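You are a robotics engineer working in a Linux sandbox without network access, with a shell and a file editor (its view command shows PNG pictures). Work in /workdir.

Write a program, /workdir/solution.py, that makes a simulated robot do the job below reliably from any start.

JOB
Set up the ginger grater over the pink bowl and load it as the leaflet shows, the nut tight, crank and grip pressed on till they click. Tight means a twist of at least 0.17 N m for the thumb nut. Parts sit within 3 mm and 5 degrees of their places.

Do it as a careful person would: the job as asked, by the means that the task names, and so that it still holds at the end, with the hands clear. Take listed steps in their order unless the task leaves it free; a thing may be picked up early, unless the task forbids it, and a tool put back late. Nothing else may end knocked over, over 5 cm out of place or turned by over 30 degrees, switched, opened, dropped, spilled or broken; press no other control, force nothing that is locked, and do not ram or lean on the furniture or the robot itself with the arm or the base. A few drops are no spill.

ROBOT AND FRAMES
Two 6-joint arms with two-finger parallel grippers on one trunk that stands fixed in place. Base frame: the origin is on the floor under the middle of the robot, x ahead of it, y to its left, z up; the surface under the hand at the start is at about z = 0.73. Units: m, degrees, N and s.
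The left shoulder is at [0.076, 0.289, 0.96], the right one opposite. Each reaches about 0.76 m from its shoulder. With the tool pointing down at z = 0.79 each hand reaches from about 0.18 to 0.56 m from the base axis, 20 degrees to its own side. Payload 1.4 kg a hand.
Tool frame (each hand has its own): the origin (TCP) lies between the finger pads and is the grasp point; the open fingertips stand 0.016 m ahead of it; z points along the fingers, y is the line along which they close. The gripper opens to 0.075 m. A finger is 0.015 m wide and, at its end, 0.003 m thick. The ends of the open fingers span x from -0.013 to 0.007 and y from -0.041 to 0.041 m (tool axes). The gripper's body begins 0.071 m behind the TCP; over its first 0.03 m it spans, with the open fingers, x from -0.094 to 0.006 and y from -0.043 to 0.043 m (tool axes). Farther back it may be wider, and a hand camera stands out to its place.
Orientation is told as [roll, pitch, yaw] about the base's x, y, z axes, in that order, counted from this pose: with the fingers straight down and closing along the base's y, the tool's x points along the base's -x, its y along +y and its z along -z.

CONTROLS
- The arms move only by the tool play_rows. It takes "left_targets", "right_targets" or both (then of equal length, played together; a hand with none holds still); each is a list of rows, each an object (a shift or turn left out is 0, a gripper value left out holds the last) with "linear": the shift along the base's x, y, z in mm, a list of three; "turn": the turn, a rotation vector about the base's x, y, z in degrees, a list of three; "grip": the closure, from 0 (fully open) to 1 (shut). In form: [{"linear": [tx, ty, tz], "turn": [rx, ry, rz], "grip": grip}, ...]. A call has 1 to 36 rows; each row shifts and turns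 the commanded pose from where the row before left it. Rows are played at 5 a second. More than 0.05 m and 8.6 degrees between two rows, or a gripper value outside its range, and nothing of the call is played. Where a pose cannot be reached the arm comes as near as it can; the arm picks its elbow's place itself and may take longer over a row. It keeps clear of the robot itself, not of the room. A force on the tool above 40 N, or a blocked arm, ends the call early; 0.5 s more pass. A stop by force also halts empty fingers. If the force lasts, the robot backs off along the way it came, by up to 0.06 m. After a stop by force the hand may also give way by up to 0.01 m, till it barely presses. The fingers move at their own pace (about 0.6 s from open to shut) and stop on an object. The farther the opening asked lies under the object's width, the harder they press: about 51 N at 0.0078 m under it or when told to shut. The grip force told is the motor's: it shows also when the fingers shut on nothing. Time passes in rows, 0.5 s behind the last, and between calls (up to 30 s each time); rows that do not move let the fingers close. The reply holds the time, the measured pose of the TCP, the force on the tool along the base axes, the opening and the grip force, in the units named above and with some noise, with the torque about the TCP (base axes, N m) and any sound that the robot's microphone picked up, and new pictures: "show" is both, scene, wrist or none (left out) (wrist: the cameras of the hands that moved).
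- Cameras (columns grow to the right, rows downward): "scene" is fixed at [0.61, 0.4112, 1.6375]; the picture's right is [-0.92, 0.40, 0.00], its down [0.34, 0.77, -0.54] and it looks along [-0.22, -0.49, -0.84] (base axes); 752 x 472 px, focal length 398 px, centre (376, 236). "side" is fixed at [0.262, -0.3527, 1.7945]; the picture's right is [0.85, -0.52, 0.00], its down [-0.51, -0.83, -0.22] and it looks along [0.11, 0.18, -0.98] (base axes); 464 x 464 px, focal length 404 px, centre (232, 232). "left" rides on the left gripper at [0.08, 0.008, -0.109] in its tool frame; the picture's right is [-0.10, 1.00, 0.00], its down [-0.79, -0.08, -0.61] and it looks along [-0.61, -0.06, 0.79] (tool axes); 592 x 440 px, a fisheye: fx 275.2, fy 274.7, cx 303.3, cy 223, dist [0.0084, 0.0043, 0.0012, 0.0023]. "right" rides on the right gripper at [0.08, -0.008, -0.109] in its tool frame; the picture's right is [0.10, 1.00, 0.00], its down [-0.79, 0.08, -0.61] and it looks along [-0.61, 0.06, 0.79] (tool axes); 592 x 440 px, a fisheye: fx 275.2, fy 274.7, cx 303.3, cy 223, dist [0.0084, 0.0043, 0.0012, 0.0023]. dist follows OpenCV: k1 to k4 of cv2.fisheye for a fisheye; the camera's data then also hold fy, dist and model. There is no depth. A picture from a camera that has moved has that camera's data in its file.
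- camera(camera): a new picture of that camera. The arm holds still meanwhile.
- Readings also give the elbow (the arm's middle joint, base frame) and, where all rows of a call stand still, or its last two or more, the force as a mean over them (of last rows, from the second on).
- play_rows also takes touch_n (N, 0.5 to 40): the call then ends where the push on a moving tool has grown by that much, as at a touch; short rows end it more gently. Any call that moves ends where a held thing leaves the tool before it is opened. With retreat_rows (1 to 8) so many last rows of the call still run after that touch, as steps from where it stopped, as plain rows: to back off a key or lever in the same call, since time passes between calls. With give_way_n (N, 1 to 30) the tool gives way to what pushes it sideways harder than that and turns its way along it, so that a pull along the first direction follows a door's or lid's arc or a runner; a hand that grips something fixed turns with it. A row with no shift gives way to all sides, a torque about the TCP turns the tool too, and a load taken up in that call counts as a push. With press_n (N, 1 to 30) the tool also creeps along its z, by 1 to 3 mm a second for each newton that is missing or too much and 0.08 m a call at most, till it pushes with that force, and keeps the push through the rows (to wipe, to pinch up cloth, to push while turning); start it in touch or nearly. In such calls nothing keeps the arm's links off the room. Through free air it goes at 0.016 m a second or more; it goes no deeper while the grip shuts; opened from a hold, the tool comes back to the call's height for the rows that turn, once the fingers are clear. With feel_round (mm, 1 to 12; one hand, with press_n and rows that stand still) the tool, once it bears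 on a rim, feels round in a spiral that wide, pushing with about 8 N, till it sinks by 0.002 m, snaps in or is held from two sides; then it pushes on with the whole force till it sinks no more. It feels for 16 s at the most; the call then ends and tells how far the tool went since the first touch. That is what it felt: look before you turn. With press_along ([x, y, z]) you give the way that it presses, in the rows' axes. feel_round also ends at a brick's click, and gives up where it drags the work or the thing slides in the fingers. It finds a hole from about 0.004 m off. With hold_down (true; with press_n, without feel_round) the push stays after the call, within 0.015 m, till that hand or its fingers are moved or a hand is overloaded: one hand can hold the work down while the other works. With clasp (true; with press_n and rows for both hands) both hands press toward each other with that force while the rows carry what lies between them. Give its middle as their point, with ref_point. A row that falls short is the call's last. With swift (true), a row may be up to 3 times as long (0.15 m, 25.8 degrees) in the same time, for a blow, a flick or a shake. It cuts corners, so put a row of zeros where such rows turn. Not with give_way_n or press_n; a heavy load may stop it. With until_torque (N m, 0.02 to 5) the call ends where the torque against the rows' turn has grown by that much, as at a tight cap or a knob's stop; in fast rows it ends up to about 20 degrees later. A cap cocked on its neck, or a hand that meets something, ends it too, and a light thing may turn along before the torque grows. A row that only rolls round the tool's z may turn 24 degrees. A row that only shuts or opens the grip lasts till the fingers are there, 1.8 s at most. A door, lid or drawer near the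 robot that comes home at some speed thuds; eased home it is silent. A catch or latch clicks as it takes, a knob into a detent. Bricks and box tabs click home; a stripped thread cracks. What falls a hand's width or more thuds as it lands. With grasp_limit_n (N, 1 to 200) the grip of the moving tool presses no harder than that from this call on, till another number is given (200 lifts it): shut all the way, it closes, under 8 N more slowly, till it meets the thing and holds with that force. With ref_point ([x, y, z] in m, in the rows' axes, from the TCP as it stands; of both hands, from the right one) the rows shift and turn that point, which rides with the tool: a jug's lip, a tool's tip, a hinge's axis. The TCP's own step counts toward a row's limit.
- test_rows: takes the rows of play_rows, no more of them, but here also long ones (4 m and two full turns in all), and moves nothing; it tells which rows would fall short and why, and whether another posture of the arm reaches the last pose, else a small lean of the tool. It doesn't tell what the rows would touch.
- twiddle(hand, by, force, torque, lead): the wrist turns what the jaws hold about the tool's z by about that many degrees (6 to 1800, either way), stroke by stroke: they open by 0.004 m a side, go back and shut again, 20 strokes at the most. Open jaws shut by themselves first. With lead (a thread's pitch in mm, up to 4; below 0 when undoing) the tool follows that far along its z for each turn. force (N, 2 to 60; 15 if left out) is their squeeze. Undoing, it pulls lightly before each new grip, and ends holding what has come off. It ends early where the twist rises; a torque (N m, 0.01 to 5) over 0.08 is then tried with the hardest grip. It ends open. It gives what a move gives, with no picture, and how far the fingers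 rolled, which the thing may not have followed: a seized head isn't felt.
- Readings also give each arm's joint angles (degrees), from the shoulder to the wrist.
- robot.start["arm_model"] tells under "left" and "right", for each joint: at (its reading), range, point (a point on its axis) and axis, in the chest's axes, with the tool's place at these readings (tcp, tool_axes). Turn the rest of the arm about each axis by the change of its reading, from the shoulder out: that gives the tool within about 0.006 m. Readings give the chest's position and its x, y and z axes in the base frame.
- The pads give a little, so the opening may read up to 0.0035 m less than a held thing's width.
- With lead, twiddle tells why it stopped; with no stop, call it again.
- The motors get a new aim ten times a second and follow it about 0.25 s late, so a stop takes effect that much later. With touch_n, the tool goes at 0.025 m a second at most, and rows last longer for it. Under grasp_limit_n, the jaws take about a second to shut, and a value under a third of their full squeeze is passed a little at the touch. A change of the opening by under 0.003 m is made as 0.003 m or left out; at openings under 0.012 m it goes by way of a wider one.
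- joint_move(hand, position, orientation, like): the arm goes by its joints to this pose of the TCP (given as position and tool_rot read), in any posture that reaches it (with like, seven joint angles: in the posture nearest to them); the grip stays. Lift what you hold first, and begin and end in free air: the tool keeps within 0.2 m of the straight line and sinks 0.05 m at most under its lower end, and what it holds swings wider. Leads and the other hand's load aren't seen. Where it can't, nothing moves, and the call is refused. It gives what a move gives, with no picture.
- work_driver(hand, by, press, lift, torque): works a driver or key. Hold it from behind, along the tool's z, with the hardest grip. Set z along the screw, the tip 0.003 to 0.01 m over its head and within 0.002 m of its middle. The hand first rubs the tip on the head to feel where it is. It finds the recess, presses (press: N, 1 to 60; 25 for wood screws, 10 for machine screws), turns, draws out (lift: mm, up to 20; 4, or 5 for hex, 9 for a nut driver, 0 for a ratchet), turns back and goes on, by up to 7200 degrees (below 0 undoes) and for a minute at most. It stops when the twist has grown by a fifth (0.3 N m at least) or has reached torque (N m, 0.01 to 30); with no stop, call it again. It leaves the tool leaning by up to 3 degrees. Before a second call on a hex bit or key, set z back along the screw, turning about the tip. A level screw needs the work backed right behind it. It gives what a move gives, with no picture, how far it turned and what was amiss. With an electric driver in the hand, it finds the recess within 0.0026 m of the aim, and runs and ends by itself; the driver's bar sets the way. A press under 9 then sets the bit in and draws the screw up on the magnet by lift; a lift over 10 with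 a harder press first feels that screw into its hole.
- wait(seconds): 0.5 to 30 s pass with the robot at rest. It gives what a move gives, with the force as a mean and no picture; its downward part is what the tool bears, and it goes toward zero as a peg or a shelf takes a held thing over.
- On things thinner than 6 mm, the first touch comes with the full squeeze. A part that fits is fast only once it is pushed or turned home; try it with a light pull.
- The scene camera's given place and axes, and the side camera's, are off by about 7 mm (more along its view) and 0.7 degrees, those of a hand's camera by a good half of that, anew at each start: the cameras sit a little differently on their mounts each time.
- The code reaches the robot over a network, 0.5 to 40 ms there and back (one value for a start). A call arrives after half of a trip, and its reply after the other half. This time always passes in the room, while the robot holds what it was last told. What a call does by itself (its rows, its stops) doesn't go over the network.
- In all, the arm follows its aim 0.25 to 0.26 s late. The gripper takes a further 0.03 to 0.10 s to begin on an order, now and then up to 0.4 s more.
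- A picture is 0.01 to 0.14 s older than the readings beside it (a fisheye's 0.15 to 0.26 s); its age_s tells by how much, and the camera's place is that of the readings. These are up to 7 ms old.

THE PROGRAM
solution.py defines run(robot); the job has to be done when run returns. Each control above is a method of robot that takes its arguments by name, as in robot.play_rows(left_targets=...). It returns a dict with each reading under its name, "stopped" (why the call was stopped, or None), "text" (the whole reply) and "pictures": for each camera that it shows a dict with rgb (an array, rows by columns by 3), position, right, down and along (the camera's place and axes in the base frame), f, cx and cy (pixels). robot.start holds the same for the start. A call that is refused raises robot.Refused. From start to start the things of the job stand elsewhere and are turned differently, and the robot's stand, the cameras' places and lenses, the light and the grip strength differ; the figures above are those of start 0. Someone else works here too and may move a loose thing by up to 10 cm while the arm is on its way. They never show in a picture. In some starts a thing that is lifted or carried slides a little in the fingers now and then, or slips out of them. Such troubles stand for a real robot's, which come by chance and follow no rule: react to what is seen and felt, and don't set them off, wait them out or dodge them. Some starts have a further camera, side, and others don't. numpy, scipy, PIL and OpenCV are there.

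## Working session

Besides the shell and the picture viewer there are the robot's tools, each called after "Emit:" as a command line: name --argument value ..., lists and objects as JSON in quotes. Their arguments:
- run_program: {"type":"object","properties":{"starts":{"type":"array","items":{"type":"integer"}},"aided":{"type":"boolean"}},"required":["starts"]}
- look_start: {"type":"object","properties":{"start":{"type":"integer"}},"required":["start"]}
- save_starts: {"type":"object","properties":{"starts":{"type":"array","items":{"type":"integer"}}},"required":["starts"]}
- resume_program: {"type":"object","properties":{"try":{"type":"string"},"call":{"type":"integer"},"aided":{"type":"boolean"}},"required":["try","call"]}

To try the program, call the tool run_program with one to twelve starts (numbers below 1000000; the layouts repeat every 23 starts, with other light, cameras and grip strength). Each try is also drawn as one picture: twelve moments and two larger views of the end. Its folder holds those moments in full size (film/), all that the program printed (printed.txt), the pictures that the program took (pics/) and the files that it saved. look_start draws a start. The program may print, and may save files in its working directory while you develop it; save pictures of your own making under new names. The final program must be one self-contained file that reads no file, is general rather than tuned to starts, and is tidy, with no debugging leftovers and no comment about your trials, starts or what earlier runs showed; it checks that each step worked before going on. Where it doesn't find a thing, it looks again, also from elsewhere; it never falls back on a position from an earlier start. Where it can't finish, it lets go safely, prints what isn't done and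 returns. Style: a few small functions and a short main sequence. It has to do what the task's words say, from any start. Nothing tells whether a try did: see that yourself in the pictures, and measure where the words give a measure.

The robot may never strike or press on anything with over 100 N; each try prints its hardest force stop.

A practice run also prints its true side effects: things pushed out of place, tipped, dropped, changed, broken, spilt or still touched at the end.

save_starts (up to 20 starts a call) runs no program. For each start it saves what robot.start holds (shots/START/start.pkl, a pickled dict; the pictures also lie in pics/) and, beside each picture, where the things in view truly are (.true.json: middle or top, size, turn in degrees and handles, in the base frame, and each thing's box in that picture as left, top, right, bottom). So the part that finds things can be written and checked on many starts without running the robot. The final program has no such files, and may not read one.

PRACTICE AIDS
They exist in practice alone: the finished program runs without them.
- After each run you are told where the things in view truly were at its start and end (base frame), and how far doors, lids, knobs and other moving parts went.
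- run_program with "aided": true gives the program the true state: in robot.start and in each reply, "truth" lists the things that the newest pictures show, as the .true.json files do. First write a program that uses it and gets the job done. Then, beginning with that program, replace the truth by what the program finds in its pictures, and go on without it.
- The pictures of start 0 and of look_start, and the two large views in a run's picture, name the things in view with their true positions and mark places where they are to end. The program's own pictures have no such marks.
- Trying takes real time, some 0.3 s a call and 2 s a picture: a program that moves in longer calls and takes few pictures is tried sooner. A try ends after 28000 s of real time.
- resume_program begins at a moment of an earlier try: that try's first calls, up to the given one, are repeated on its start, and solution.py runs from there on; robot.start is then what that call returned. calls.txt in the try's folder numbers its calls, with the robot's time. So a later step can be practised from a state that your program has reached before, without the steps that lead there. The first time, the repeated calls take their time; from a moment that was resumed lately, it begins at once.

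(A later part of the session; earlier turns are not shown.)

View /workdir/v/a.png

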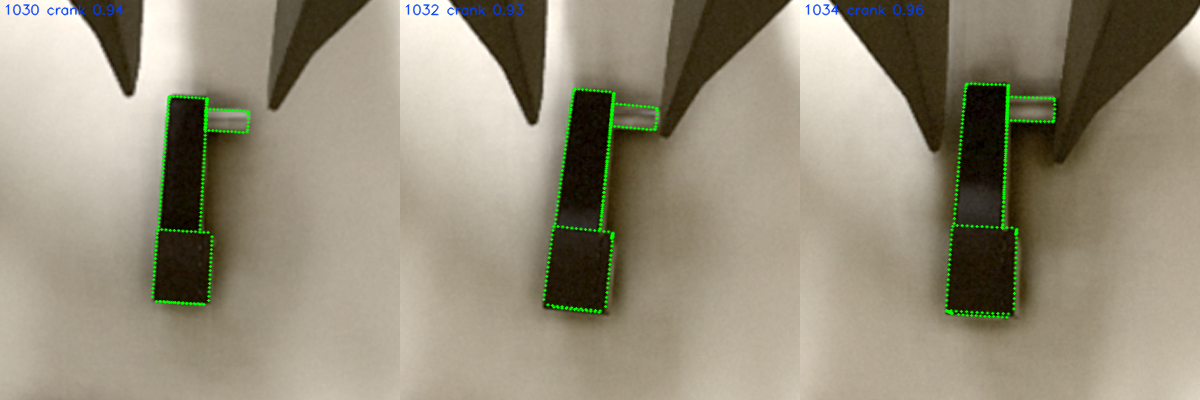

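```bash
cd /workdir/dev; python3 - <<'E'
from sub import *
# contact guard and weight
redef('60','ease','''
def ease(arm, aim, pace):
    """Moves the aim, and takes it back if the tool meets something."""
    drive({arm: aim}, pace)
    if norm(arm.push) > 8:
        drive({arm: arm.read + arm.sag(arm.read)})
        arm.shun()
        raise Blocked(f"the {arm.side} hand met something")
''')
sub('60','''    def shun(self):''','''    def sag(self, joints):
        return self.strain(joints, (0, 0, self.held.kind.weight if self.held else 0))

    @property
    def push(self):
        """The force that the tool exerts, beyond bearing its load."""
        slopes, lead = self.strain(self.read, np.eye(3)), self.aim - self.read - self.sag(self.read)
        return np.linalg.lstsq((slopes / FRICTION).T, lead / FRICTION, rcond=None)[0]

    def shun(self):''')
sub('60','ease(arm, goal + FRICTION','ease(arm, goal + arm.sag(goal) + FRICTION')
sub('65','drive({arm: joints}, 0.7 if','drive({arm: joints + arm.sag(joints)}, 0.7 if')
sub('30','''rests=(EYE,), squeeze=200, twin=None):
        self.shape, self.rests, self.squeeze, self.twin = shape, np.array(rests), squeeze, twin''','''rests=(EYE,), squeeze=200, twin=None, weight=0.3):
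        self.shape, self.rests, self.squeeze, self.twin, self.weight = shape, np.array(rests), squeeze, twin, weight''')
sub('30','ROUND, squeeze=25)','ROUND, squeeze=25, weight=1.2)')
sub('30','twin=half_turn("z", 0, 11))','twin=half_turn("z", 0, 11), weight=2)')
sub('30','''               twin=half_turn("z"))''','''               twin=half_turn("z"), weight=1.6)''')
sub('30','turn("y", -87.4)])','turn("y", -87.4)], weight=1.3)')
sub('30','90, bite=7))], 2)','90, bite=7))], 2, weight=0.7)')
sub('hooks.py',"        d=norm(np.ptp(arm.links(np.array([aim,arm.read]))[-1,:,:3,3],axis=0))\n        if d>9: log('LAG',d,aim-arm.read)","        if norm(arm.push)>4: log('LAG',arm.push)")
# margins of grasps
redef('67','sound_grasps','''
def sound_grasps(kind):
    """Which of a kind's grasps keep the rest of the hand off the part."""
    gaps = [gap_to([(kind.shape, EYE)], *hand_balls(kind.grasps @ shift(aside, 0, -back), widths)) for aside in (-3, 3)
            for back, widths in ((0, kind.widths + 6), (0, opening(kind.widths)), (15, opening(kind.widths)))]
    return np.min(gaps, 0) > 1
''')
sub('75','''        raise Setback(f"the fingers did not close''','''        arm.shun()
        raise Setback(f"the fingers did not close''')
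# ginger
sub('30','[(22.8, pinch((0, 0, 31), bite=6))]','[(22.8, pinch((0, 0, 33), bite=4)), (22.8, pinch((0, 0, 27), bite=5))]')
sub('75','''short=0, handicap=0, arm=None):
        self.thing, self.host, self.place, self.depth, self.push, self.short = thing, host, place, depth, push, short
        self.clear, self.mouth, self.handicap, self.arm, self.fold = depth + clear, depth + mouth, handicap, arm, EYE''',
'''short=0, spare=12, handicap=0, arm=None):
        self.thing, self.host, self.place, self.depth, self.push, self.short = thing, host, place, depth, push, short
        self.clear, self.mouth, self.spare, self.handicap, self.arm, self.fold = depth + clear, depth + mouth, spare, handicap, arm, EYE''')
sub('75','the first grasp may leave it short by so much."""','the first grasp may leave it short by so much,\n    and the jaws have so much to spare for letting go."""')
sub('75','(self.clear - self.short), 10)','(self.clear - self.short), self.spare - 2)')
sub('75','joints[0], arm.width + 12)','joints[0], arm.width + seat.spare)')
sub('75','def let_go(arm, parent=None):','def let_go(arm, parent=None, spare=12):')
sub('75','set_jaws(arm, arm.width + 14)','set_jaws(arm, arm.width + max(spare + 2, 4.5))')
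sub('75','let_go(arm, seat.host)','let_go(arm, seat.host, seat.spare)')
sub('75','(4 if seat.push else 3 - seat.short)','(4 if seat.push else -seat.short)')
sub('75','seat.short + (4 if seat.push else 10)','seat.short + (4 if seat.push else 13)')
sub('80','shift(13.5, 0, -7), 63, push=0, short=42)','shift(15, 0, -7) @ turn("y", -5), 63, push=0, short=24, spare=2)')
sub('80','shift(-13.5, 0, -7), 63, push=0, short=42)','shift(-14, 0, -7), 63, push=0, short=38, spare=2)')
# toppled things
sub('30','''class Kind:''','''def stance_near(rests, pose):
    """Which of the rests a pose is nearest to, and that rest turned as the pose is."""
    way = np.argmax(rests[:, 2, :3] @ pose[2, :3])
    return way, turn("z", yaw_of(pose @ inv(rests[way]))) @ rests[way]


class Kind:''')
sub('30','''    for down in [(0, 0, -1), (1, 0, 0), (0, 1, 0), (-1, 0, 0), (0, -1, 0)][:{1: 5, 2: 3}.get(folds, 2)]:''',
'''    for down in [(0, 0, -1), (1, 0, 0), (0, 1, 0), (-1, 0, 0), (0, -1, 0), (0, 0, 1)][:{1: 6, 2: 3}.get(folds, 2)]:''')
sub('30','''           [(24.2, pinch((0, 0, 13), bite=7))], ROUND)''','''           [(24.2, pinch((0, 0, 13), bite=7))], ROUND)
NUT.falls = np.array([*NUT.falls, half_turn("x", 0, 0, 9.5)])''')
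sub('70','''    matrix, way = carry(inv(pose) @ shift(*at(pose, patch.mean(0)))), np.argmax(thing.rests[:, 2, :3] @ pose[2, :3])''','''    matrix = carry(inv(pose) @ shift(*at(pose, patch.mean(0))))''')
sub('70','''    stance = turn("z", yaw_of(eye @ found.pose @ inv(thing.rests[way]))) @ thing.rests[way]''','''    way, stance = stance_near(thing.rests, eye @ found.pose)''')
sub('67','''def free_spots(thing, *kept):''','''def landings(thing, count):
    """Stances to put a thing down in. One that has fallen over may land on any side, or a little aslant and drop onto its foot."""
    kind, chance = thing.kind, thing.world.chance
    if not thing.fallen:
        return kind.rests[0]
    aslant = shift(z=3) @ turn("x", 10) @ turn("z", chance.uniform(0, 360, count)) @ kind.rests[0]
    return np.where(chance.random((count, 1, 1)) < 0.6, aslant, chance.choice(kind.falls, count))


def free_spots(thing, *kept):''')
sub('67','len(spots))) @ kind.rests[0]','len(spots))) @ landings(thing, len(spots))')
sub('50','self.rests = CRADLED[None] if kind is DRUM else kind.rests','self.rests, self.fallen = CRADLED[None] if kind is DRUM else kind.rests, False')
sub('70','''    thing.loosen(spread(doubt, doubt, 0.3, 0.5, 0.5, doubt / 2))
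''','''    thing.loosen(spread(doubt, doubt, 0.3, 0.5, 0.5, doubt / 2))
    thing.fallen = abs(pose[2, 2] - thing.kind.rests[0, 2, 2]) > 0.3
''')
sub('75','''    arm.pinch, thing.rests = arm.width, thing.kind.rests
''','''    arm.pinch = arm.width
''')
sub('75','''    lay_down(thing, shift(*(thing.pose - pose)[:2, 3]) @ pose, 8)''','''    lay_down(thing, on_table(*thing.pose[:2, 3]) @ stance_near(thing.kind.falls, pose)[1], 8)
    thing.rests = thing.kind.falls if thing.fallen else thing.kind.rests''')
sub('76','for depth in range(7):','for depth in range(10):')
E
cat > t_fall.py <<'E'
exec(open('fake.py').read().split("if __name__=='__main__'")[0])
i=int(sys.argv[1]); w=full(i); _D.f=open(f'/tmp/fall{i}.txt','w'); import copy
for name,step,arg in steps(w):
    th=arg.thing if isinstance(arg,Seat) else dict(drum=w.drum,crank=w.crank,grip=w.grip).get(name,w.nut if 'nut' in name else None)
    if th and th is not w.second_ginger:
        snap(w,'s'); blob=base64.b64encode(zlib.compress(_D.snaps['s'][1])); out=[]
        for k,f in enumerate(th.kind.falls):
            if k<len(th.kind.rests) and th is not w.drum: continue
            P=free_spots(th)[0]; lay_down(th,on_table(*P[:2,3],np.random.uniform(0,360))@f); th.rests=th.kind.falls; n=open(_D.f.name).read().count('> set_down'); _D.tw=0
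            try: step(arg); r='ok'
            except Setback as e: r=str(e)[:14]
            out.append(f"{f[2,:3].round(1)}{r}{open(_D.f.name).read().count('> set_down')-n}".replace('  ',' '))
            G['photograph']=lambda a:a.lens; restore(w,blob)
        print(name,*out,flush=True)
    step(arg)
E
export OMP_NUM_THREADS=1; (python3 t_fall.py 1 > /tmp/o1 2>&1 & python3 t_fall.py 7 > /tmp/o2 2>&1; wait); tail -n 14 /tmp/o1 /tmp/o2 | cut -c1-250
```

```text
==> /tmp/o1 <==
bowl
column [-1. 0. -0.]no grasp suits0 [-0. -0.9 -0.5]no grasp suits0 [ 1. 0. -0.]ok3 [-0.  0.8 -0.7]no grasp suits0 [-0. 0. -1.]no grasp suits0
thumb nut [-1.  0.1 0. ]no grasp suits0 [ 0. 0. -1.]the nut does n1
housing [-1. 0. 0.]ok0 [-0. -1.  0.2]no grasp suits0 [1. 0. 0.]ok1 [-0.  1.  0.2]no grasp suits0 [-0. 0. -1.]ok1
drum [1. 0. 0.]ok0 [1. 0. 0.]ok0 [0. 0. 1.]ok0
crank [0. 0. 1.]ok0 [ 0.2 -0. -1. ]the crank does1
grip [0. 0. 1.]no grasp suits0
hopper [-1. 0. 0.]ok1 [-0. -1. 0.]ok1
first ginger [-1. -0.1 0. ]ok1
pusher [-1. 0. 0.]ok0 [-0. -1. 0.]ok1

==> /tmp/o2 <==
bowl
column [-1. 0. -0.]no grasp suits0 [-0. -0.9 -0.5]no grasp suits0 [ 1. 0. -0.]no grasp suits0 [-0.  0.8 -0.7]no grasp suits0 [-0. 0. -1.]no grasp suits0
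thumb nut [-1.  0.1 0. ]no grasp suits0 [ 0. 0. -1.]the nut does n1
housing [-1. 0. 0.]ok2 [-0. -1.  0.2]ok0 [1. 0. 0.]ok0 [-0.  1.  0.2]no grasp suits0 [-0. 0. -1.]no grasp suits0
drum [1. 0. 0.]ok1 [1. 0. 0.]ok1 [0. 0. 1.]ok0
crank [0. 0. 1.]ok0 [ 0.2 -0. -1. ]the crank does0
grip [0. 0. 1.]ok0
hopper [-1. 0. 0.]no grasp suits0 [-0. -1. 0.]ok0
first ginger [-1. -0.1 0. ]ok2
pusher [-1. 0. 0.]ok0 [-0. -1. 0.]ok1
```

```bash
cd /workdir/dev; python3 - <<'E'
from sub import *
sub('30','''        yield shift(z=-offset) @ turn("y", math.degrees(math.acos(-round(down[2], 6)))) @ turn("z", -math.degrees(math.atan2(down[1], down[0])))''',
'''        roll = math.degrees(math.atan2(down[1], down[0])) * (folds < 4)
        yield shift(z=-offset) @ turn("y", math.degrees(math.acos(-round(down[2], 6)))) @ turn("z", -roll)''')
sub('30','[(24.2, pinch((0, 0, 13), bite=7))], ROUND)','[(24.2, pinch((0, 0, 13), bite=7)), (24.2, pinch((0, 0, 13), bite=4, tilts=range(30, 331, 5)))], ROUND)')
E
cat > t_fall2.py <<'E'
exec(open('fake.py').read().split("if __name__=='__main__'")[0])
w=full(1); _D.f=open('/tmp/fall.txt','w'); a=w.right
for t in w.things: t.known=0.
for th in (w.column,w.nut,w.housing,w.crank,w.grip,w.hopper,w.ginger,w.pusher):
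    K=th.kind; yaws=np.arange(0,360,30); th.fallen=True
    ok=[np.isfinite(grasp_costs(a,th,on_table(430,-250,yaws)@f,LIFT)).any(1) for f in K.falls]
    home=np.isfinite(grasp_costs(a,th,(on_table(430,-250,yaws)[:,None]@shift(z=3)@turn('x',10)@turn('z',np.arange(0,360,90))@K.rests[0]).reshape(-1,4,4),LIFT)).any((0,1))|ok[0].any(0)
    print(th.name,*[f"{f[2,:3].round(1)} lift {o.any(1).sum()} home {(o&home).any(1).sum()} other {max((o&p.any(0)).any(1).sum() for p in ok if p is not o)} |".replace('  ',' ') for f,o in list(zip(K.falls,ok))[len(K.rests):]])
E
python3 t_fall2.py
```

```text
column [-1. 0. -0.] lift 12 home 8 other 7 | [-0. -0.9 -0.5] lift 12 home 0 other 6 | [ 1. 0. -0.] lift 12 home 7 other 7 | [-0.  0.8 -0.7] lift 11 home 0 other 8 | [-0. 0. -1.] lift 12 home 0 other 9 |
nut [-1. 0. 0.] lift 12 home 7 other 7 | [ 0. 0. -1.] lift 12 home 0 other 0 |
housing [-1. 0. 0.] lift 12 home 10 other 10 | [-0. -1.  0.2] lift 2 home 2 other 2 | [1. 0. 0.] lift 12 home 10 other 10 | [-0.  1.  0.2] lift 2 home 2 other 2 | [-0. 0. -1.] lift 12 home 0 other 7 |
crank [0. 0. 1.] lift 12 home 10 other 0 | [ 0.2 -0. -1. ] lift 0 home 0 other 0 |
grip [0. 0. 1.] lift 12 home 12 other 12 |
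hopper [-1. 0. 0.] lift 12 home 8 other 7 | [-0. -1. 0.] lift 12 home 8 other 7 |
ginger [-1. 0. 0.] lift 12 home 7 other 7 |
pusher [-1. 0. 0.] lift 12 home 8 other 7 | [-0. -1. 0.] lift 12 home 8 other 7 |
```

```bash
cd /workdir/dev; python3 - <<'E'
from sub import *
redef('67','landings','''
def landings(thing, count):
    """Stances to put a thing down in. One that has fallen over may be let go aslant, so that it drops onto another side."""
    kind, chance = thing.kind, thing.world.chance
    if not thing.fallen:
        return kind.rests[0]
    ways = chance.integers(len(kind.falls), size=count) * chance.integers(2, size=count)
    slants = chance.integers(2, size=count) * np.where(ways, 22, 10)
    poses = turn("x", slants) @ turn("z", chance.uniform(0, 360, count)) @ kind.falls[ways]
    return shift(z=-at(poses, kind.shape.corners)[..., 2].min(1)) @ poses
''')
sub('30','''[(41.8, pinch((0, 0, 88))), (60, pinch((0, 0, 52.3))), *((3.1,''','''[(41.8, pinch((0, 0, 88))), (60, pinch((0, 0, 52.3))), (40.1, pinch((5.5, 0, 10), 90, bite=0)),
                *((3.1,''')
sub('75','''    for _ in range(6):
        locate(thing)''','''    for _ in range(8):
        locate(thing)''')
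E
./F | grep -v "lim 0.*\[\]$"; grep -h "miss" /tmp/fake1.txt | tail -12 | cut -c1-80; grep -h "pick .*ginger" /tmp/fake{1,2,3,4}.txt | cut -c1-90; python3 build.py m
```

```text
3 calls 453 drags 3 downs 5 lim 0 site [480. -87.] -123.0 44s ['first ginger: no grasp suits the ginger', 'FAILED']
8 calls 629 drags 16 downs 6 lim 0 site [ 407. -125.] -117.0 83s ['setting the base in reach: the base does not get to where both arms reach it']
10 calls 196 drags 2 downs 2 lim 0 site [415. -28.] -110.0 21s ['housing: no grasp suits the housing', 'FAILED']
16 calls 75 drags 60 downs 0 lim 0 site [526. -32.] 29.0 62s ['setting the base in reach: the base does not get to where both arms reach it', 'FAILED']
17 calls 63 drags 60 downs 0 lim 0 site [580.  55.] 33.0 151s ['setting the base in reach: the base does not get to where both arms reach it', 'FAILED']
18 calls 62 drags 60 downs 0 lim 0 site [567.  38.] 84.0 177s ['setting the base in reach: the base does not get to where both arms reach it', 'FAILED']
20 calls 403 drags 1 downs 3 lim 0 site [433. -23.] -113.0 45s ['first ginger: no grasp suits the ginger', 'FAILED']
 398  miss [ 0. -0. 28. 0. 0. 0.]
 401   miss [ 0. -0. 28. 0. 0. 0.]
 421   miss [ 0. -0. 63.4 0. 0. 0. ]
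 422   miss [ 0. -0. 56. 0. 0. 0.]
 423  miss [ 0. -0. 56. 0. 0. 0.]
 424  miss [ 0. -0. 42. 0. 0. 0.]
 427   miss [ 0. -0. 42. 0. 0. 0.]
 447   miss [-0. 0. 27.4 0. 0. 0. ]
 448   miss [-0. 0. 20. 0. 0. 0.]
 449  miss [-0. 0. 20. 0. 0. 0.]
 450  miss [-0. 0. -4. 0. 0. 0.]
 453   miss [-0. 0. -4. 0. 0. 0.]
 378  > pick left ginger [ -4.1 0. 44.3 0. 160. -0. ] 22.80
 404  > pick left second_ginger [ 1.1 4. 44.3 99.4 -129.5 17.5] 22.80
 359  > pick left ginger [ 1.1 4. 44.3 131.9 101.2 -23.3] 22.80
 386  > pick left second_ginger [ 1.1 4. 44.3 99.4 -129.5 17.5] 22.80
 402  > pick left ginger [ -4. -1.1 44.3 -20.9 158.8 3.7] 22.80
 428  > pick left second_ginger [ 1.1 -4. 44.3 -99.4 -129.5 -17.5] 22.80
```

Emit:
run_program --starts '[0,8,1,2]' --aided true

```text
start 0: the program ran to its end; ended at 200 s after 59 calls; force stops 0; side effects: none; picture: runs/049_start0/film.png
truly, at the start (base frame, m): grater base middle [0.462, -0.01, 0.745], turned 8.0 degrees; catch bowl middle [0.605, 0.185, 0.76], turned 108.0 degrees; grater column middle [0.667, -0.059, 0.765], turned -173.0 degrees; drum housing middle [0.602, -0.198, 0.778], turned -95.0 degrees; grating drum middle [0.365, 0.166, 0.764], turned 98.0 degrees; feed hopper middle [0.52, -0.355, 0.758], turned 180.0 degrees; ginger chunk middle [0.449, 0.218, 0.748], turned 70.0 degrees; ginger chunk middle [0.487, 0.151, 0.748], turned -65.0 degrees; pusher middle [0.552, -0.424, 0.764], turned 57.0 degrees; thumb nut middle [0.477, -0.558, 0.739], turned -2.0 degrees; grater crank middle [0.435, -0.243, 0.74], turned 63.0 degrees; crank grip middle [0.386, -0.411, 0.742], turned 21.0 degrees; drum cradle middle [0.363, 0.175, 0.742], turned -82.0 degrees
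truly, at the end (base frame, m): grater base middle [0.462, -0.01, 0.745], turned 8.0 degrees; catch bowl middle [0.605, 0.185, 0.76], turned 108.0 degrees; grater column middle [0.667, -0.059, 0.765], turned -173.0 degrees; drum housing middle [0.602, -0.198, 0.778], turned -95.0 degrees; grating drum middle [0.365, 0.166, 0.764], turned 98.0 degrees; feed hopper middle [0.52, -0.355, 0.758], turned 180.0 degrees; ginger chunk middle [0.449, 0.218, 0.748], turned 70.0 degrees; ginger chunk middle [0.487, 0.151, 0.748], turned -65.0 degrees; pusher middle [0.552, -0.424, 0.764], turned 57.0 degrees; thumb nut middle [0.477, -0.558, 0.739], turned -2.0 degrees; grater crank middle [0.435, -0.243, 0.74], turned 63.0 degrees; crank grip middle [0.386, -0.411, 0.742], turned 21.0 degrees; drum cradle middle [0.363, 0.175, 0.742], turned -82.0 degrees
setting the base in reach: no grasp suits the housing
setting the base in reach: no grasp suits the housing
setting the base in reach: no grasp suits the housing
setting the base in reach: no grasp suits the housing
setting the base in reach: no grasp suits the housing
setting the base in reach: no grasp suits the housing
setting the base in reach: no grasp suits the housing
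setting the base in reach: no grasp suits the housing
Not done: setting the base in reach, bowl, column, thumb nut, housing, drum, crank, grip, letting the crank hang, hopper, first ginger, second ginger, pusher

start 8: the program ran to its end; ended at 1619 s after 1216 calls; force stops 0; side effects: none; picture: runs/049_start8/film.png
truly, at the start (base frame, m): grater base middle [0.587, -0.201, 0.745], turned 44.0 degrees; catch bowl middle [0.609, 0.03, 0.76], turned 10.0 degrees; grater column middle [0.339, -0.213, 0.765], turned 9.0 degrees; drum housing middle [0.402, -0.359, 0.778], turned 102.0 degrees; grating drum middle [0.48, 0.032, 0.764], turned 94.0 degrees; feed hopper middle [0.7, -0.464, 0.758], turned -158.0 degrees; ginger chunk middle [0.439, 0.221, 0.748], turned -153.0 degrees; ginger chunk middle [0.377, 0.117, 0.748], turned 81.0 degrees; pusher middle [0.403, -0.55, 0.764], turned -24.0 degrees; thumb nut middle [0.421, -0.181, 0.739], turned 103.0 degrees; grater crank middle [0.509, -0.415, 0.74], turned 88.0 degrees; crank grip middle [0.418, -0.476, 0.742], turned -151.0 degrees
truly, at the end (base frame, m): grater base middle [0.457, -0.171, 0.745], turned -141.0 degrees; catch bowl middle [0.487, -0.147, 0.774], turned -19.0 degrees; grater column middle [0.403, -0.2, 0.779], turned -141.0 degrees; drum housing middle [0.415, -0.205, 0.844], turned -143.0 degrees; grating drum middle [0.422, -0.2, 0.847], turned -53.0 degrees; feed hopper middle [0.7, -0.464, 0.758], turned -158.0 degrees; ginger chunk middle [0.439, 0.221, 0.748], turned -153.0 degrees; ginger chunk middle [0.377, 0.117, 0.748], turned 81.0 degrees; pusher middle [0.403, -0.55, 0.764], turned -24.0 degrees; thumb nut middle [0.378, -0.168, 0.76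], turned 154.0 degrees; grater crank middle [0.509, -0.415, 0.74], turned 88.0 degrees; crank grip middle [0.431, -0.392, 0.742], turned -102.0 degrees
crank: no grasp suits the crank
crank: no grasp suits the crank
crank: no grasp suits the crank
crank: no grasp suits the crank
crank: no grasp suits the crank
crank: no grasp suits the crank
crank: no grasp suits the crank
crank: no grasp suits the crank
Not done: crank, grip, letting the crank hang, hopper, first ginger, second ginger, pusher

start 1: the program ran to its end; ended at 1677 s after 1240 calls; force stops 0; side effects: none; picture: runs/049_start1/film.png
truly, at the start (base frame, m): grater base middle [0.328, 0.068, 0.745], turned -91.0 degrees; catch bowl middle [0.542, 0.296, 0.76], turned -111.0 degrees; grater column middle [0.499, 0.0, 0.765], turned 173.0 degrees; drum housing middle [0.602, 0.147, 0.778], turned -72.0 degrees; grating drum middle [0.388, 0.37, 0.764], turned 106.0 degrees; feed hopper middle [0.587, 0.056, 0.758], turned 167.0 degrees; ginger chunk middle [0.372, 0.26, 0.748], turned 57.0 degrees; ginger chunk middle [0.338, 0.213, 0.748], turned -18.0 degrees; pusher middle [0.375, -0.201, 0.764], turned 138.0 degrees; thumb nut middle [0.479, -0.201, 0.739], turned 25.0 degrees; grater crank middle [0.426, -0.129, 0.74], turned 17.0 degrees; crank grip middle [0.427, -0.364, 0.742], turned 41.0 degrees; drum cradle middle [0.386, 0.379, 0.742], turned -74.0 degrees
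truly, at the end (base frame, m): grater base middle [0.328, 0.068, 0.745], turned -91.0 degrees; catch bowl middle [0.329, 0.106, 0.774], turned 175.0 degrees; grater column middle [0.315, 0.008, 0.779], turned -91.0 degrees; drum housing middle [0.326, 0.013, 0.844], turned -89.0 degrees; grating drum middle [0.326, 0.016, 0.847], turned -179.0 degrees; feed hopper middle [0.325, 0.014, 0.907], turned 91.0 degrees; ginger chunk middle [0.324, 0.008, 0.89], turned 0.0 degrees; ginger chunk middle [0.338, 0.213, 0.748], turned -18.0 degrees; pusher middle [0.375, -0.201, 0.764], turned 138.0 degrees; thumb nut middle [0.275, 0.009, 0.76], turned 95.0 degrees; grater crank middle [0.327, -0.043, 0.821], turned -174.0 degrees; crank grip middle [0.327, -0.059, 0.792], turned 1.0 degrees; drum cradle middle [0.385, 0.379, 0.742], turned -74.0 degrees
first ginger: the ginger is not seen in its place
first ginger: not found: ginger
first ginger: not found: ginger
first ginger: not found: ginger
first ginger: not found: ginger
first ginger: not found: ginger
first ginger: not found: ginger
first ginger: not found: ginger
Not done: first ginger, second ginger, pusher

start 2: the program ran to its end; ended at 2333 s after 1730 calls; force stops 0; side effects: none; picture: runs/049_start2/film.png
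truly, at the start (base frame, m): grater base middle [0.379, -0.07, 0.745], turned 27.0 degrees; catch bowl middle [0.437, 0.233, 0.76], turned -100.0 degrees; grater column middle [0.257, -0.237, 0.765], turned -119.0 degrees; drum housing middle [0.543, -0.248, 0.778], turned -6.0 degrees; grating drum middle [0.272, 0.166, 0.764], turned 106.0 degrees; feed hopper middle [0.442, -0.223, 0.758], turned -167.0 degrees; ginger chunk middle [0.439, 0.099, 0.748], turned 0.0 degrees; ginger chunk middle [0.582, 0.279, 0.748], turned 178.0 degrees; pusher middle [0.284, -0.338, 0.764], turned -4.0 degrees; thumb nut middle [0.583, -0.423, 0.739], turned -5.0 degrees; grater crank middle [0.412, -0.394, 0.74], turned -87.0 degrees; crank grip middle [0.342, -0.457, 0.742], turned 38.0 degrees; drum cradle middle [0.269, 0.175, 0.742], turned -74.0 degrees
truly, at the end (base frame, m): grater base middle [0.354, -0.036, 0.745], turned -109.0 degrees; catch bowl middle [0.367, 0.0, 0.774], turned -136.0 degrees; grater column middle [0.323, -0.089, 0.779], turned -109.0 degrees; drum housing middle [0.335, -0.087, 0.844], turned -106.0 degrees; grating drum middle [0.336, -0.084, 0.847], turned 164.0 degrees; feed hopper middle [0.335, -0.086, 0.907], turned -106.0 degrees; ginger chunk middle [0.336, -0.087, 0.89], turned 49.0 degrees; ginger chunk middle [0.582, 0.279, 0.748], turned 178.0 degrees; pusher middle [0.44, -0.351, 0.764], turned -76.0 degrees; thumb nut middle [0.285, -0.076, 0.76], turned -92.0 degrees; grater crank middle [0.318, -0.141, 0.821], turned 166.0 degrees; crank grip middle [0.312, -0.155, 0.792], turned -16.0 degrees; drum cradle middle [0.269, 0.175, 0.742], turned -74.0 degrees
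letting the crank hang: the crank does not hang straight down
first ginger: the ginger is not seen in its place
first ginger: not found: ginger
first ginger: not found: ginger
first ginger: not found: ginger
first ginger: not found: ginger
first ginger: not found: ginger
first ginger: the fingers did not close on the ginger
first ginger: not found: ginger
Not done: first ginger, second ginger, pusher
```

```bash
cd /workdir; for r in 1 2; do n=$(grep -m1 "STEP first ginger" runs/049_start$r/log.txt | awk '{print $1}'); X=travel ./L 049_start$r $n | grep -v "> scan\|> find\|grp\|frame" | awk '/miss/{f=1} f' | head -16 | cut -c1-120; done; grep -A400 "STEP letting" runs/049_start2/log.txt | grep -B1 "^ *[0-9]*  = " | grep " = \|crank" | cut -c1-100 | head -24
```

```text
 810 miss [0.3 -0.6 62.1 0. 0.2 -0.1]
 812 slid 7.21 of 6.06 F 1.54
 812 miss [0.1 -0.4 54.9 0. 0.1 -0.1]
 813 miss [0.1 -0.3 54.9 0. 0.1 -0.1]
 824 slid 35.35 of 30.86 F -0.26
 824 miss [-3.2 -0.9 19.5 -0.2 0.7 -0.3]
 824 > let_go left hopper 2
 825 > set_jaws left 28.00
 827 > confirm _
 827 miss [-4. 1.2 19.5 -0.7 0.8 -0.]
 828 see l hopper 0.78 123 d [0.6 -0.5 -0. 0.2 0.1 -0.2] sd 1.42 err [13.1 -1.5 1.1]
 828 see l ginger 0.05 1 d [0.1 -0.2 -0. 0.3 0.1 -0.] sd 2.13 err [14.3 -8.9 1.]
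 829 see r hopper 0.83 139 d [0.6 -0.2 0.2 -0.4 0. 0.] sd 0.63 err [13. -1.7 1.1]
 829 see r ginger 0.09 3 d [0.1 -0.5 -0.1 0.5 0. -0.] sd 2.06 err [14.2 -9.1 1.1]
 833 see l hopper 0.91 122 d [-0.2 0.2 0.2 -0.4 0.1 -0.] sd 1.71 err [13.2 -1.6 1.1]
 833 see l ginger 0.07 4 d [-0.1 -0.9 0. -0.3 0.4 -0.] sd 2.04 err [14.4 -9. 1.1]
1248 miss [0.2 0.1 63.6 0. -0.2 0.2]
1250 slid 8.68 of 7.59 F 5.55
1250 miss [-0.3 -0.1 54.9 0.1 -0.2 0.1]
1251 miss [-0.7 -0.7 54.2 0.1 0. 0.1]
1262 slid 32.66 of 30.20 F 1.41
1262 miss [1.3 0.7 21.5 0.5 -0.1 0.]
1262 > let_go left hopper 2
1263 > set_jaws left 28.20
1265 > confirm _
1265 miss [1.2 1.4 22.2 0.5 -0.2 -0.]
1266 see l hopper 0.76 115 d [0.8 -0.2 0.6 0. 0. -0.] sd 1.50 err [-5.6 6.1 1.1]
1266 see l ginger 0.05 1 d [0.4 -0.1 -0. -0. 0.4 -0.] sd 2.15 err [-10.2 -5.8 0.9]
1267 see r hopper 0.73 143 d [0.3 -0.3 0.2 -0. -0.1 0.1] sd 0.68 err [-5.7 6. 1.1]
1267 see r ginger 0.03 1 d [0.4 -0.1 -0. 0. 0.3 -0.] sd 2.07 err [-10.3 -5.9 1.]
1271 see l hopper 0.92 98 d [0.5 2.8 1. -0. -0.4 0.2] sd 1.97 err [-4.9 5.8 1.2]
1271 see l ginger 0.05 3 d [-0. 0.3 0. -0.4 0.1 0.] sd 2.04 err [-9.5 -6.1 1.1]
 811  see r crank 0.84 88 d [-0.3 -0. -2.1 0.2 -0.4 -4.6] sd 1.98 err [-3.2 4.6 2.1]
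 811  = 5.88
 832  MOVED crank grip [ 4. -1. 0.]
 832  = 0.00
 837  see r crank 0.86 87 d [-0.4 1.3 1.2 -0.1 -0.2 -3.3] sd 1.89 err [-3.8 3.5 3.2]
 837  = 2.76
 857  MOVED crank grip [ 3. -1. 1.]
 857  = -0.03
 862  see r crank 0.89 71 d [ 0.3 -0.2 0.7 0.2 0.1 -2.7] sd 1.88 err [-5. 3.1 3.2]
 862  = 4.74
 881  MOVED crank grip [ 4. -1. 0.]
 881  = -0.01
 886  see r crank 0.83 62 d [-0. -0.1 0.3 0.2 -0. -0.8] sd 1.89 err [-5.1 3.4 3.5]
 886  = 4.88
 905  MOVED crank grip [ 4. -1. 0.]
 905  = -0.06
 910  see r crank 0.85 85 d [ 0.1 0.5 -0. -0.2 -0.1 -5.8] sd 1.87 err [-4. 4.4 3.4]
 910  = 3.96
 932  MOVED crank grip [ 3. -1. 0.]
 932  = -0.04
 937  see r crank 0.85 82 d [ 0.2 -0.3 0.2 0.2 0.2 0.1] sd 1.85 err [-4.1 4.3 3.3]
 937  = 3.32
 956  MOVED crank grip [ 3. -1. -1.]
 956  = -0.03
```

View /workdir/start0/pics/000_scene.png

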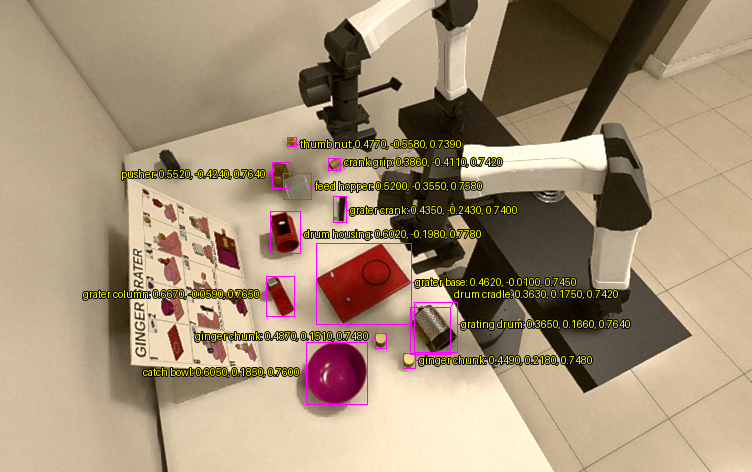

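```bash
cd /workdir; X='travel\|grp\|see' ./L 049_start2 837 886 | cut -c1-100 | head -24; cd dev; python3 - <<'E'
from sub import *
redef('67','sound_grasps','''
def sound_grasps(kind, aside=0):
    """Which of a kind's grasps keep the rest of the hand off the part, even if it is so far aside."""
    gaps = [gap_to([(kind.shape, EYE)], *hand_balls(kind.grasps @ shift(x, 0, -back), widths)) for x in both(aside)
            for back, widths in ((0, kind.widths + 6), (0, opening(kind.widths)), (15, opening(kind.widths)))]
    return np.min(gaps, 0) > 1
''')
sub('67','    return costs + (kind.widths < 10)','    return costs + (kind.widths < 10) + ~sound_grasps(kind, 3)')
sub('75','''    slide(arm, -seat.up, seat.miss[2] + (4 if seat.push else -seat.short), max(seat.push, 1.5))
    if seat.miss[2] > seat.short + (4 if seat.push else 13):''','''    slide(arm, -seat.up, seat.miss[2] + 4, seat.push)
    if seat.miss[2] > seat.short + 4:''')
sub('75','let_go(arm, seat.host, seat.spare)','let_go(arm, seat.host)')
sub('75','def let_go(arm, parent=None, spare=12):','def let_go(arm, parent=None, spare=14):')
sub('75','set_jaws(arm, arm.width + max(spare + 2, 4.5))','set_jaws(arm, arm.width + spare)')
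sub('75','''def confirm(seat):
    """Takes the thing as fitted, if a camera sees it so."""
    thing, arms = seat.thing, seat.thing.world.arms
    play = spread(2, 2, 0.5, 3, 3, 0) if not seat.push else spread(0.4, 0.4, 4, 1, 1, 3) if seat.short else spread(0.4, 0.5)
    thing.put(seat.host, seat.place @ shift(z=np.clip(seat.miss[2], 0, seat.short * bool(seat.push))), play)
''','''def confirm(seat):
    """Takes the thing as fitted, if a camera sees it so."""
    thing, arms = seat.thing, seat.thing.world.arms
    play = spread(0.4, 0.4, 4, 1, 1, 3) if seat.short else spread(0.4, 0.5)
    thing.put(seat.host, seat.place @ shift(z=np.clip(seat.miss[2], 0, seat.short)), play)
''')
open('../src/79_ginger.py','w').write('''# ---------------------------------------------------------------- the ginger

def ginger_place(along):
    return shift(along, 0, -6)


def spot_ginger(arm, ginger):
    """Looks down into the hopper for where along it a chunk has come to stand."""
    world, hopper = arm.world, arm.world.hopper
    taken = [t.place[0, 3] for t in world.things if t.parent is hopper and t is not ginger]
    for _ in range(4):
        point_camera(arm, hopper.middle, (), [*hopper.pose[:3, :2].T] * 2)
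        view, eye = photograph(arm), arm.camera.pose
        observe(view, hopper, world.housing)
        guesses = {x: inv(arm.camera.pose) @ hopper.pose @ ginger_place(x) for x in range(-16, 17, 4) if all(abs(x - t) > 18 for t in taken)}
        fits = {x: fit(view, [(ginger.shape, EYE)], guess, spread(2, 2, 1, 3, 2, 1), guess, 0, blockers_for(eye, [ginger], [arm]))
                for x, guess in guesses.items()}
        along = max(fits, key=lambda x: fits[x].merit * fits[x].support)
        ginger.put(hopper, ginger_place(along), spread(2, 2, 0.5, 3, 2, 0))
        if observe(view, ginger, start=fits[along].pose).score > SEEN:
            return
        arm.shun()
    raise Setback(f"the {ginger.name} is not seen standing in the hopper")


def load_ginger(ginger):
    """Lowers a chunk into the free end of the hopper as far as the fingers go in, and lets it go upright."""
    world, hopper = ginger.world, ginger.world.hopper
    first = world.ginger.place[0, 3] if ginger is not world.ginger else -13
    along = -math.copysign(np.clip(25 - abs(first), 12.5, 16.5), first)
    seat = Seat(ginger, hopper, ginger_place(along), 62, short=22 if abs(along) < 13.5 else 38, spare=-4)
    if not ginger.fitted:
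        arm = fetch(ginger, seat.costs)
        carry_to(arm, seat)
        enter(arm, seat, 55)
        for height in np.linspace(50, seat.short, 8):
            nudge(arm, seat.over(height))
            if seat.miss[2] > height + 5:
                break
        settle(arm, seat.over(max(seat.miss[2] + 1.5, seat.short)))
        let_go(arm, hopper, 4.5)
    spot_ginger(nearest_arm(hopper), ginger)


''')
s=open('../src/80_job.py').read(); import re
s=re.sub(r'\("first ginger".*\n.*\n','("first ginger", load_ginger, w.ginger),\n            ("second ginger", load_ginger, w.second_ginger),\n',s); open('../src/80_job.py','w').write(s)
sub('79','''def spot_ginger(arm, ginger):''','def spot_ginger(ginger):')
sub('79','''    world, hopper = arm.world, arm.world.hopper
    taken''','''    world, hopper = ginger.world, ginger.world.hopper
    taken''')
sub('79','''    for _ in range(4):
        point_camera''','''    for arm in world.arms * 2:
        rest(arm.other)
        point_camera''')
sub('79','spot_ginger(nearest_arm(hopper), ginger)','spot_ginger(ginger)')
sub('fake.py','make_sure=lambda *a:None','make_sure=lambda *a:None,spot_ginger=lambda g:g.put(g.parent,ginger_place(g.place[0,3]),spread(0))')
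E
cat t_site.py | head -30
```

```text
 0 STEP finding the parts
 837 = 2.76
 837 > back_drum _ 2.76
 837 > take_hold left drum [-0. -6.9 53. -90.7 -90.7 -52.4] 57.00
 837 > set_jaws left 75.00
 847 > set_jaws left 0 200
 855 slid 4.14 of 20 F 5.98
 856 > twist left [331.3 -80.1 849.2 -89.9 9. -16.9] 2.76 4 4
 857 MOVED crank grip [3. -1. 1.]
 857 = -0.03
 857 > let_go left
 858 > set_jaws left 70.60
 859 MOVED crank grip [-4. 0. 2.]
 860 > crank_angle _
 862 = 4.74
 862 > back_drum _ 4.74
 862 > take_hold left drum [-0. -6.9 53. -90.7 -90.7 -52.4] 57.00
 862 > set_jaws left 75.00
 871 > set_jaws left 0 200
 879 slid 3.50 of 20 F 5.73
 880 > twist left [331. -80. 849.2 -89.9 10.3 -15.4] 4.74 4 4
 881 MOVED crank grip [4. -1. 0.]
 881 = -0.01
 881 > let_go left
exec(open('t_dbg.py').read())
from multiprocessing import Pool
w=world(14); w.table=np.array([(200,-550),(650,-450),(650,400),(200,500.)]); S=seats(w)
def pickable(th,lim): return ((th.kind.rests[0]@th.kind.folds[:,None]@th.kind.grasps)[...,2,2]<-np.cos(np.radians(lim)))&(abs((th.kind.rests[0]@th.kind.folds[:,None]@th.kind.grasps)[...,2,1])<.2)
def f(p):
    for t in w.things: t.known=0
    w.base.put(w,on_table(*p),spread(0)); w.base.known=2; out={}
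    for th,seat in S.items():
        ok=pickable(th,15 if th is w.drum else 45).any(0)
        out[th.name[:4]]=min(seat.costs(a)[ok].min() for a in w.arms)
        if th is w.nut: out['arc']=max(np.ptp(free_arc(a,th,seat.pose,NUT.grasps[UPRIGHT][0])) for a in w.arms)
        th.put(seat.host,seat.place,spread(0)); th.known=2
        way=-w.drum.pose[:3,2]
        if th is w.drum: out['back']=grasp_costs(w.left,th,[th.pose],(0,0,0),16,28*way).min()
        if th is w.crank: out['hub']=grasp_costs(w.right,th,[th.pose],(0,0,0),16,-25*way,HUB_PRESS).min()
        if th is w.grip: out['clam']=grasp_costs(w.right,th,[th.pose],(0,0,0),16,kind=GRIP_CLAMP).min()
    return out
X=range(320,561,40); Y=range(150,-201,-50); A=(-130,-115,-100,-85,-70)
P=list(itertools.product(X,Y,A)); R=dict(zip(P,Pool(2).map(f,P))); pickle.dump(R,open('/tmp/site.pkl','wb'))
for a in A:
    print('yaw',a,list(Y))
    for x in X:
        row=[]
        for y in Y:
            o=dict(R[x,y,a]); arc=o.pop('arc'); k=max(o,key=o.get); row.append(f'{k:4s} {min(o[k],99):2.0f}' if o[k]>7 else f'    {arc:3d}')
        print(x,'|'.join(row))
```

```bash
cd /workdir/dev; python3 - <<'E'
from sub import *
sub('78','if stroke and abs(angle) < 2.5:','if abs(angle) < 3 * min(stroke, 2):')
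sub('79','''    seat = Seat(ginger, hopper, ginger_place(along), 62, short=22 if abs(along) < 13.5 else 38, spare=-4)
''','''    seats = [Seat(ginger, hopper, ginger_place(along), 62, short=short, spare=-4) for short in (22, 27, 32, 38)]
    seat = next((seat for seat in seats if min(seat.costs(arm).min() for arm in world.arms) < 8), seats[-1])
''')
E
cat > t_site.py <<'E'
exec(open('t_dbg.py').read())
from multiprocessing import Pool
w=world(14); w.table=np.array([(200,-550),(650,-450),(650,400),(200,500.)])
S={a.thing:a for _,_,a in steps(w) if isinstance(a,Seat)}
S[w.nut]=Seat(w.nut, w.base, shift(60, -52.1, 22.4), 9.3, handicap=np.where(UPRIGHT, 0, np.inf))
S[w.drum]=Seat(w.drum,w.housing,DRUM_PLACE,70,clear=38,short=10,arm=w.left)
S[w.crank]=Seat(w.crank, w.drum, CRANK_PLACE, 13.9, push=3, short=14, arm=w.right)
S[w.grip]=Seat(w.grip, w.crank, GRIP_PLACE, 16, push=3, short=8, arm=w.right)
S[w.ginger]=Seat(w.ginger,w.hopper,ginger_place(12.5),62,short=22,spare=-4)
order=[w.bowl,w.column,w.nut,w.housing,w.drum,w.crank,w.grip,w.hopper,w.ginger,w.pusher]
def pickable(th,lim): return ((th.kind.rests[0]@th.kind.folds[:,None]@th.kind.grasps)[...,2,2]<-np.cos(np.radians(lim)))&(abs((th.kind.rests[0]@th.kind.folds[:,None]@th.kind.grasps)[...,2,1])<.2)
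def f(p):
    for t in w.things: t.known=0
    w.base.put(w,on_table(*p),spread(0)); w.base.known=2; out={}
    for th in order:
        seat=S[th]; ok=pickable(th,30 if th is w.drum else 45).any(0)
        out[th.name[:4]]=min(seat.costs(a)[ok].min() for a in w.arms)
        if th is w.nut: out['arc']=max(np.ptp(free_arc(a,seat,NUT.grasps[UPRIGHT][0])) for a in w.arms)
        th.put(seat.host,seat.place,spread(0)); th.known=2
        way=-w.drum.pose[:3,2]
        if th is w.drum: out['back']=grasp_costs(w.left,th,[th.pose],(0,0,0),20,28*way).min()
        if th is w.crank: out['hub']=grasp_costs(w.right,th,[th.pose],(0,0,0),20,-25*way,HUB_PRESS).min()
        if th is w.grip: out['clam']=grasp_costs(w.right,th,[th.pose],(0,0,0),20,kind=GRIP_CLAMP).min()
    return out
X=range(310,541,45); Y=range(150,-251,-50); A=(-140,-125,-110,-95,-80)
P=list(itertools.product(X,Y,A)); R=dict(zip(P,Pool(2).map(f,P))); pickle.dump(R,open('/tmp/site.pkl','wb'))
for a in A:
    print('yaw',a,list(Y))
    for x in X:
        row=[]
        for y in Y:
            o=dict(R[x,y,a]); arc=o.pop('arc'); g=o.pop('ging'); k=max(o,key=o.get); row.append((f'{k[:3]}{min(o[k],99):.0f}' if o[k]>8 else f'{arc}')+'g'*int(g>8)+'*'*int(off_site(x+1j*y,np.exp(1j*np.radians(a)))<1))
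        print(x,' '.join(row))
E
OMP_NUM_THREADS=1 python3 t_site.py; python3 build.py m '049_start1' 10
```

```text
yaw -140 [150, 100, 50, 0, -50, -100, -150, -200, -250]
310 hub99 hub99 hub99 hub99 hub99 hub99 dru99 dru99 dru99
355 60 105 hub99 hub99 hub99 dru99 dru99 dru99 dru99
400 30 100 95 hub99 90 dru99 dru99 dru99 dru99
445 20 50 95 90 dru99g dru99 dru99 dru99 dru99
490 cla99 15 70 dru99g dru99g dru99g dru99 dru99 dru99
535 dru99 dru99 dru99g dru99g dru99g dru99g dru99g dru99 dru99
yaw -125 [150, 100, 50, 0, -50, -100, -150, -200, -250]
310 hub9 hub99 hub99 25 25 25 25 25 dru99
355 90 90 85 80 80* 70* 65 dru99 dru99
400 50 85 80 75 70* dru99* dru99 dru99 dru99
445 20 80 75 dru99g dru99* dru99* dru99 dru99 dru99
490 cla99 30 dru99g dru99g dru99g dru99 dru99 dru99 dru99
535 cla99 dru99g dru99g dru99g dru99g dru99g dru99 dru99 dru99
yaw -110 [150, 100, 50, 0, -50, -100, -150, -200, -250]
310 20 20 20 20 20 20 20 dru99 dru99
355 75 70* 70* 65* 65* 65* dru99 dru99 dru99
400 70 65* 65* 60* 60* 45* dru99 dru99 dru99
445 35 60* 60* 55* 55* 40* dru99 dru99 dru99
490 cla99 45 55g dru99g dru99 dru99 dru99 dru99 dru99
535 dru99g dru99g dru99g dru99g dru99g dru99 dru99 dru99 dru99
yaw -95 [150, 100, 50, 0, -50, -100, -150, -200, -250]
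310 40 40 40 40 40 25 20 dru99 dru99
355 60 65* 70* 75* 80 40 25 dru99 dru99
400 55 60* 65* 70* 75 30 dru99 dru99 dru99
445 50 55* 60g* 65* 30 dru99 dru99 dru99 dru99
490 cla99 cla99g 60g 35g dru99 dru99 dru99 dru99 dru99
535 cla99g cla99g cla99g dru99g dru99g dru99 dru99 dru99 dru99
yaw -80 [150, 100, 50, 0, -50, -100, -150, -200, -250]
310 85 85 90 95 95 40 20 30 dru99
355 75 80 85 90 80 15 20 dru99 dru99
400 70 75 80 85 40 10 dru99 dru99 dru99
445 cla99 70g 75g 55 10 dru99 dru99 dru99 dru99
490 cla99g cla99g cla99g 15g dru99 dru99 dru99 dru99 dru99
535 cra99g cra99g cra99g dru99g dru99g dru99g nut99g dru99 dru99
resume /workdir/runs/049_start1 call 775
```

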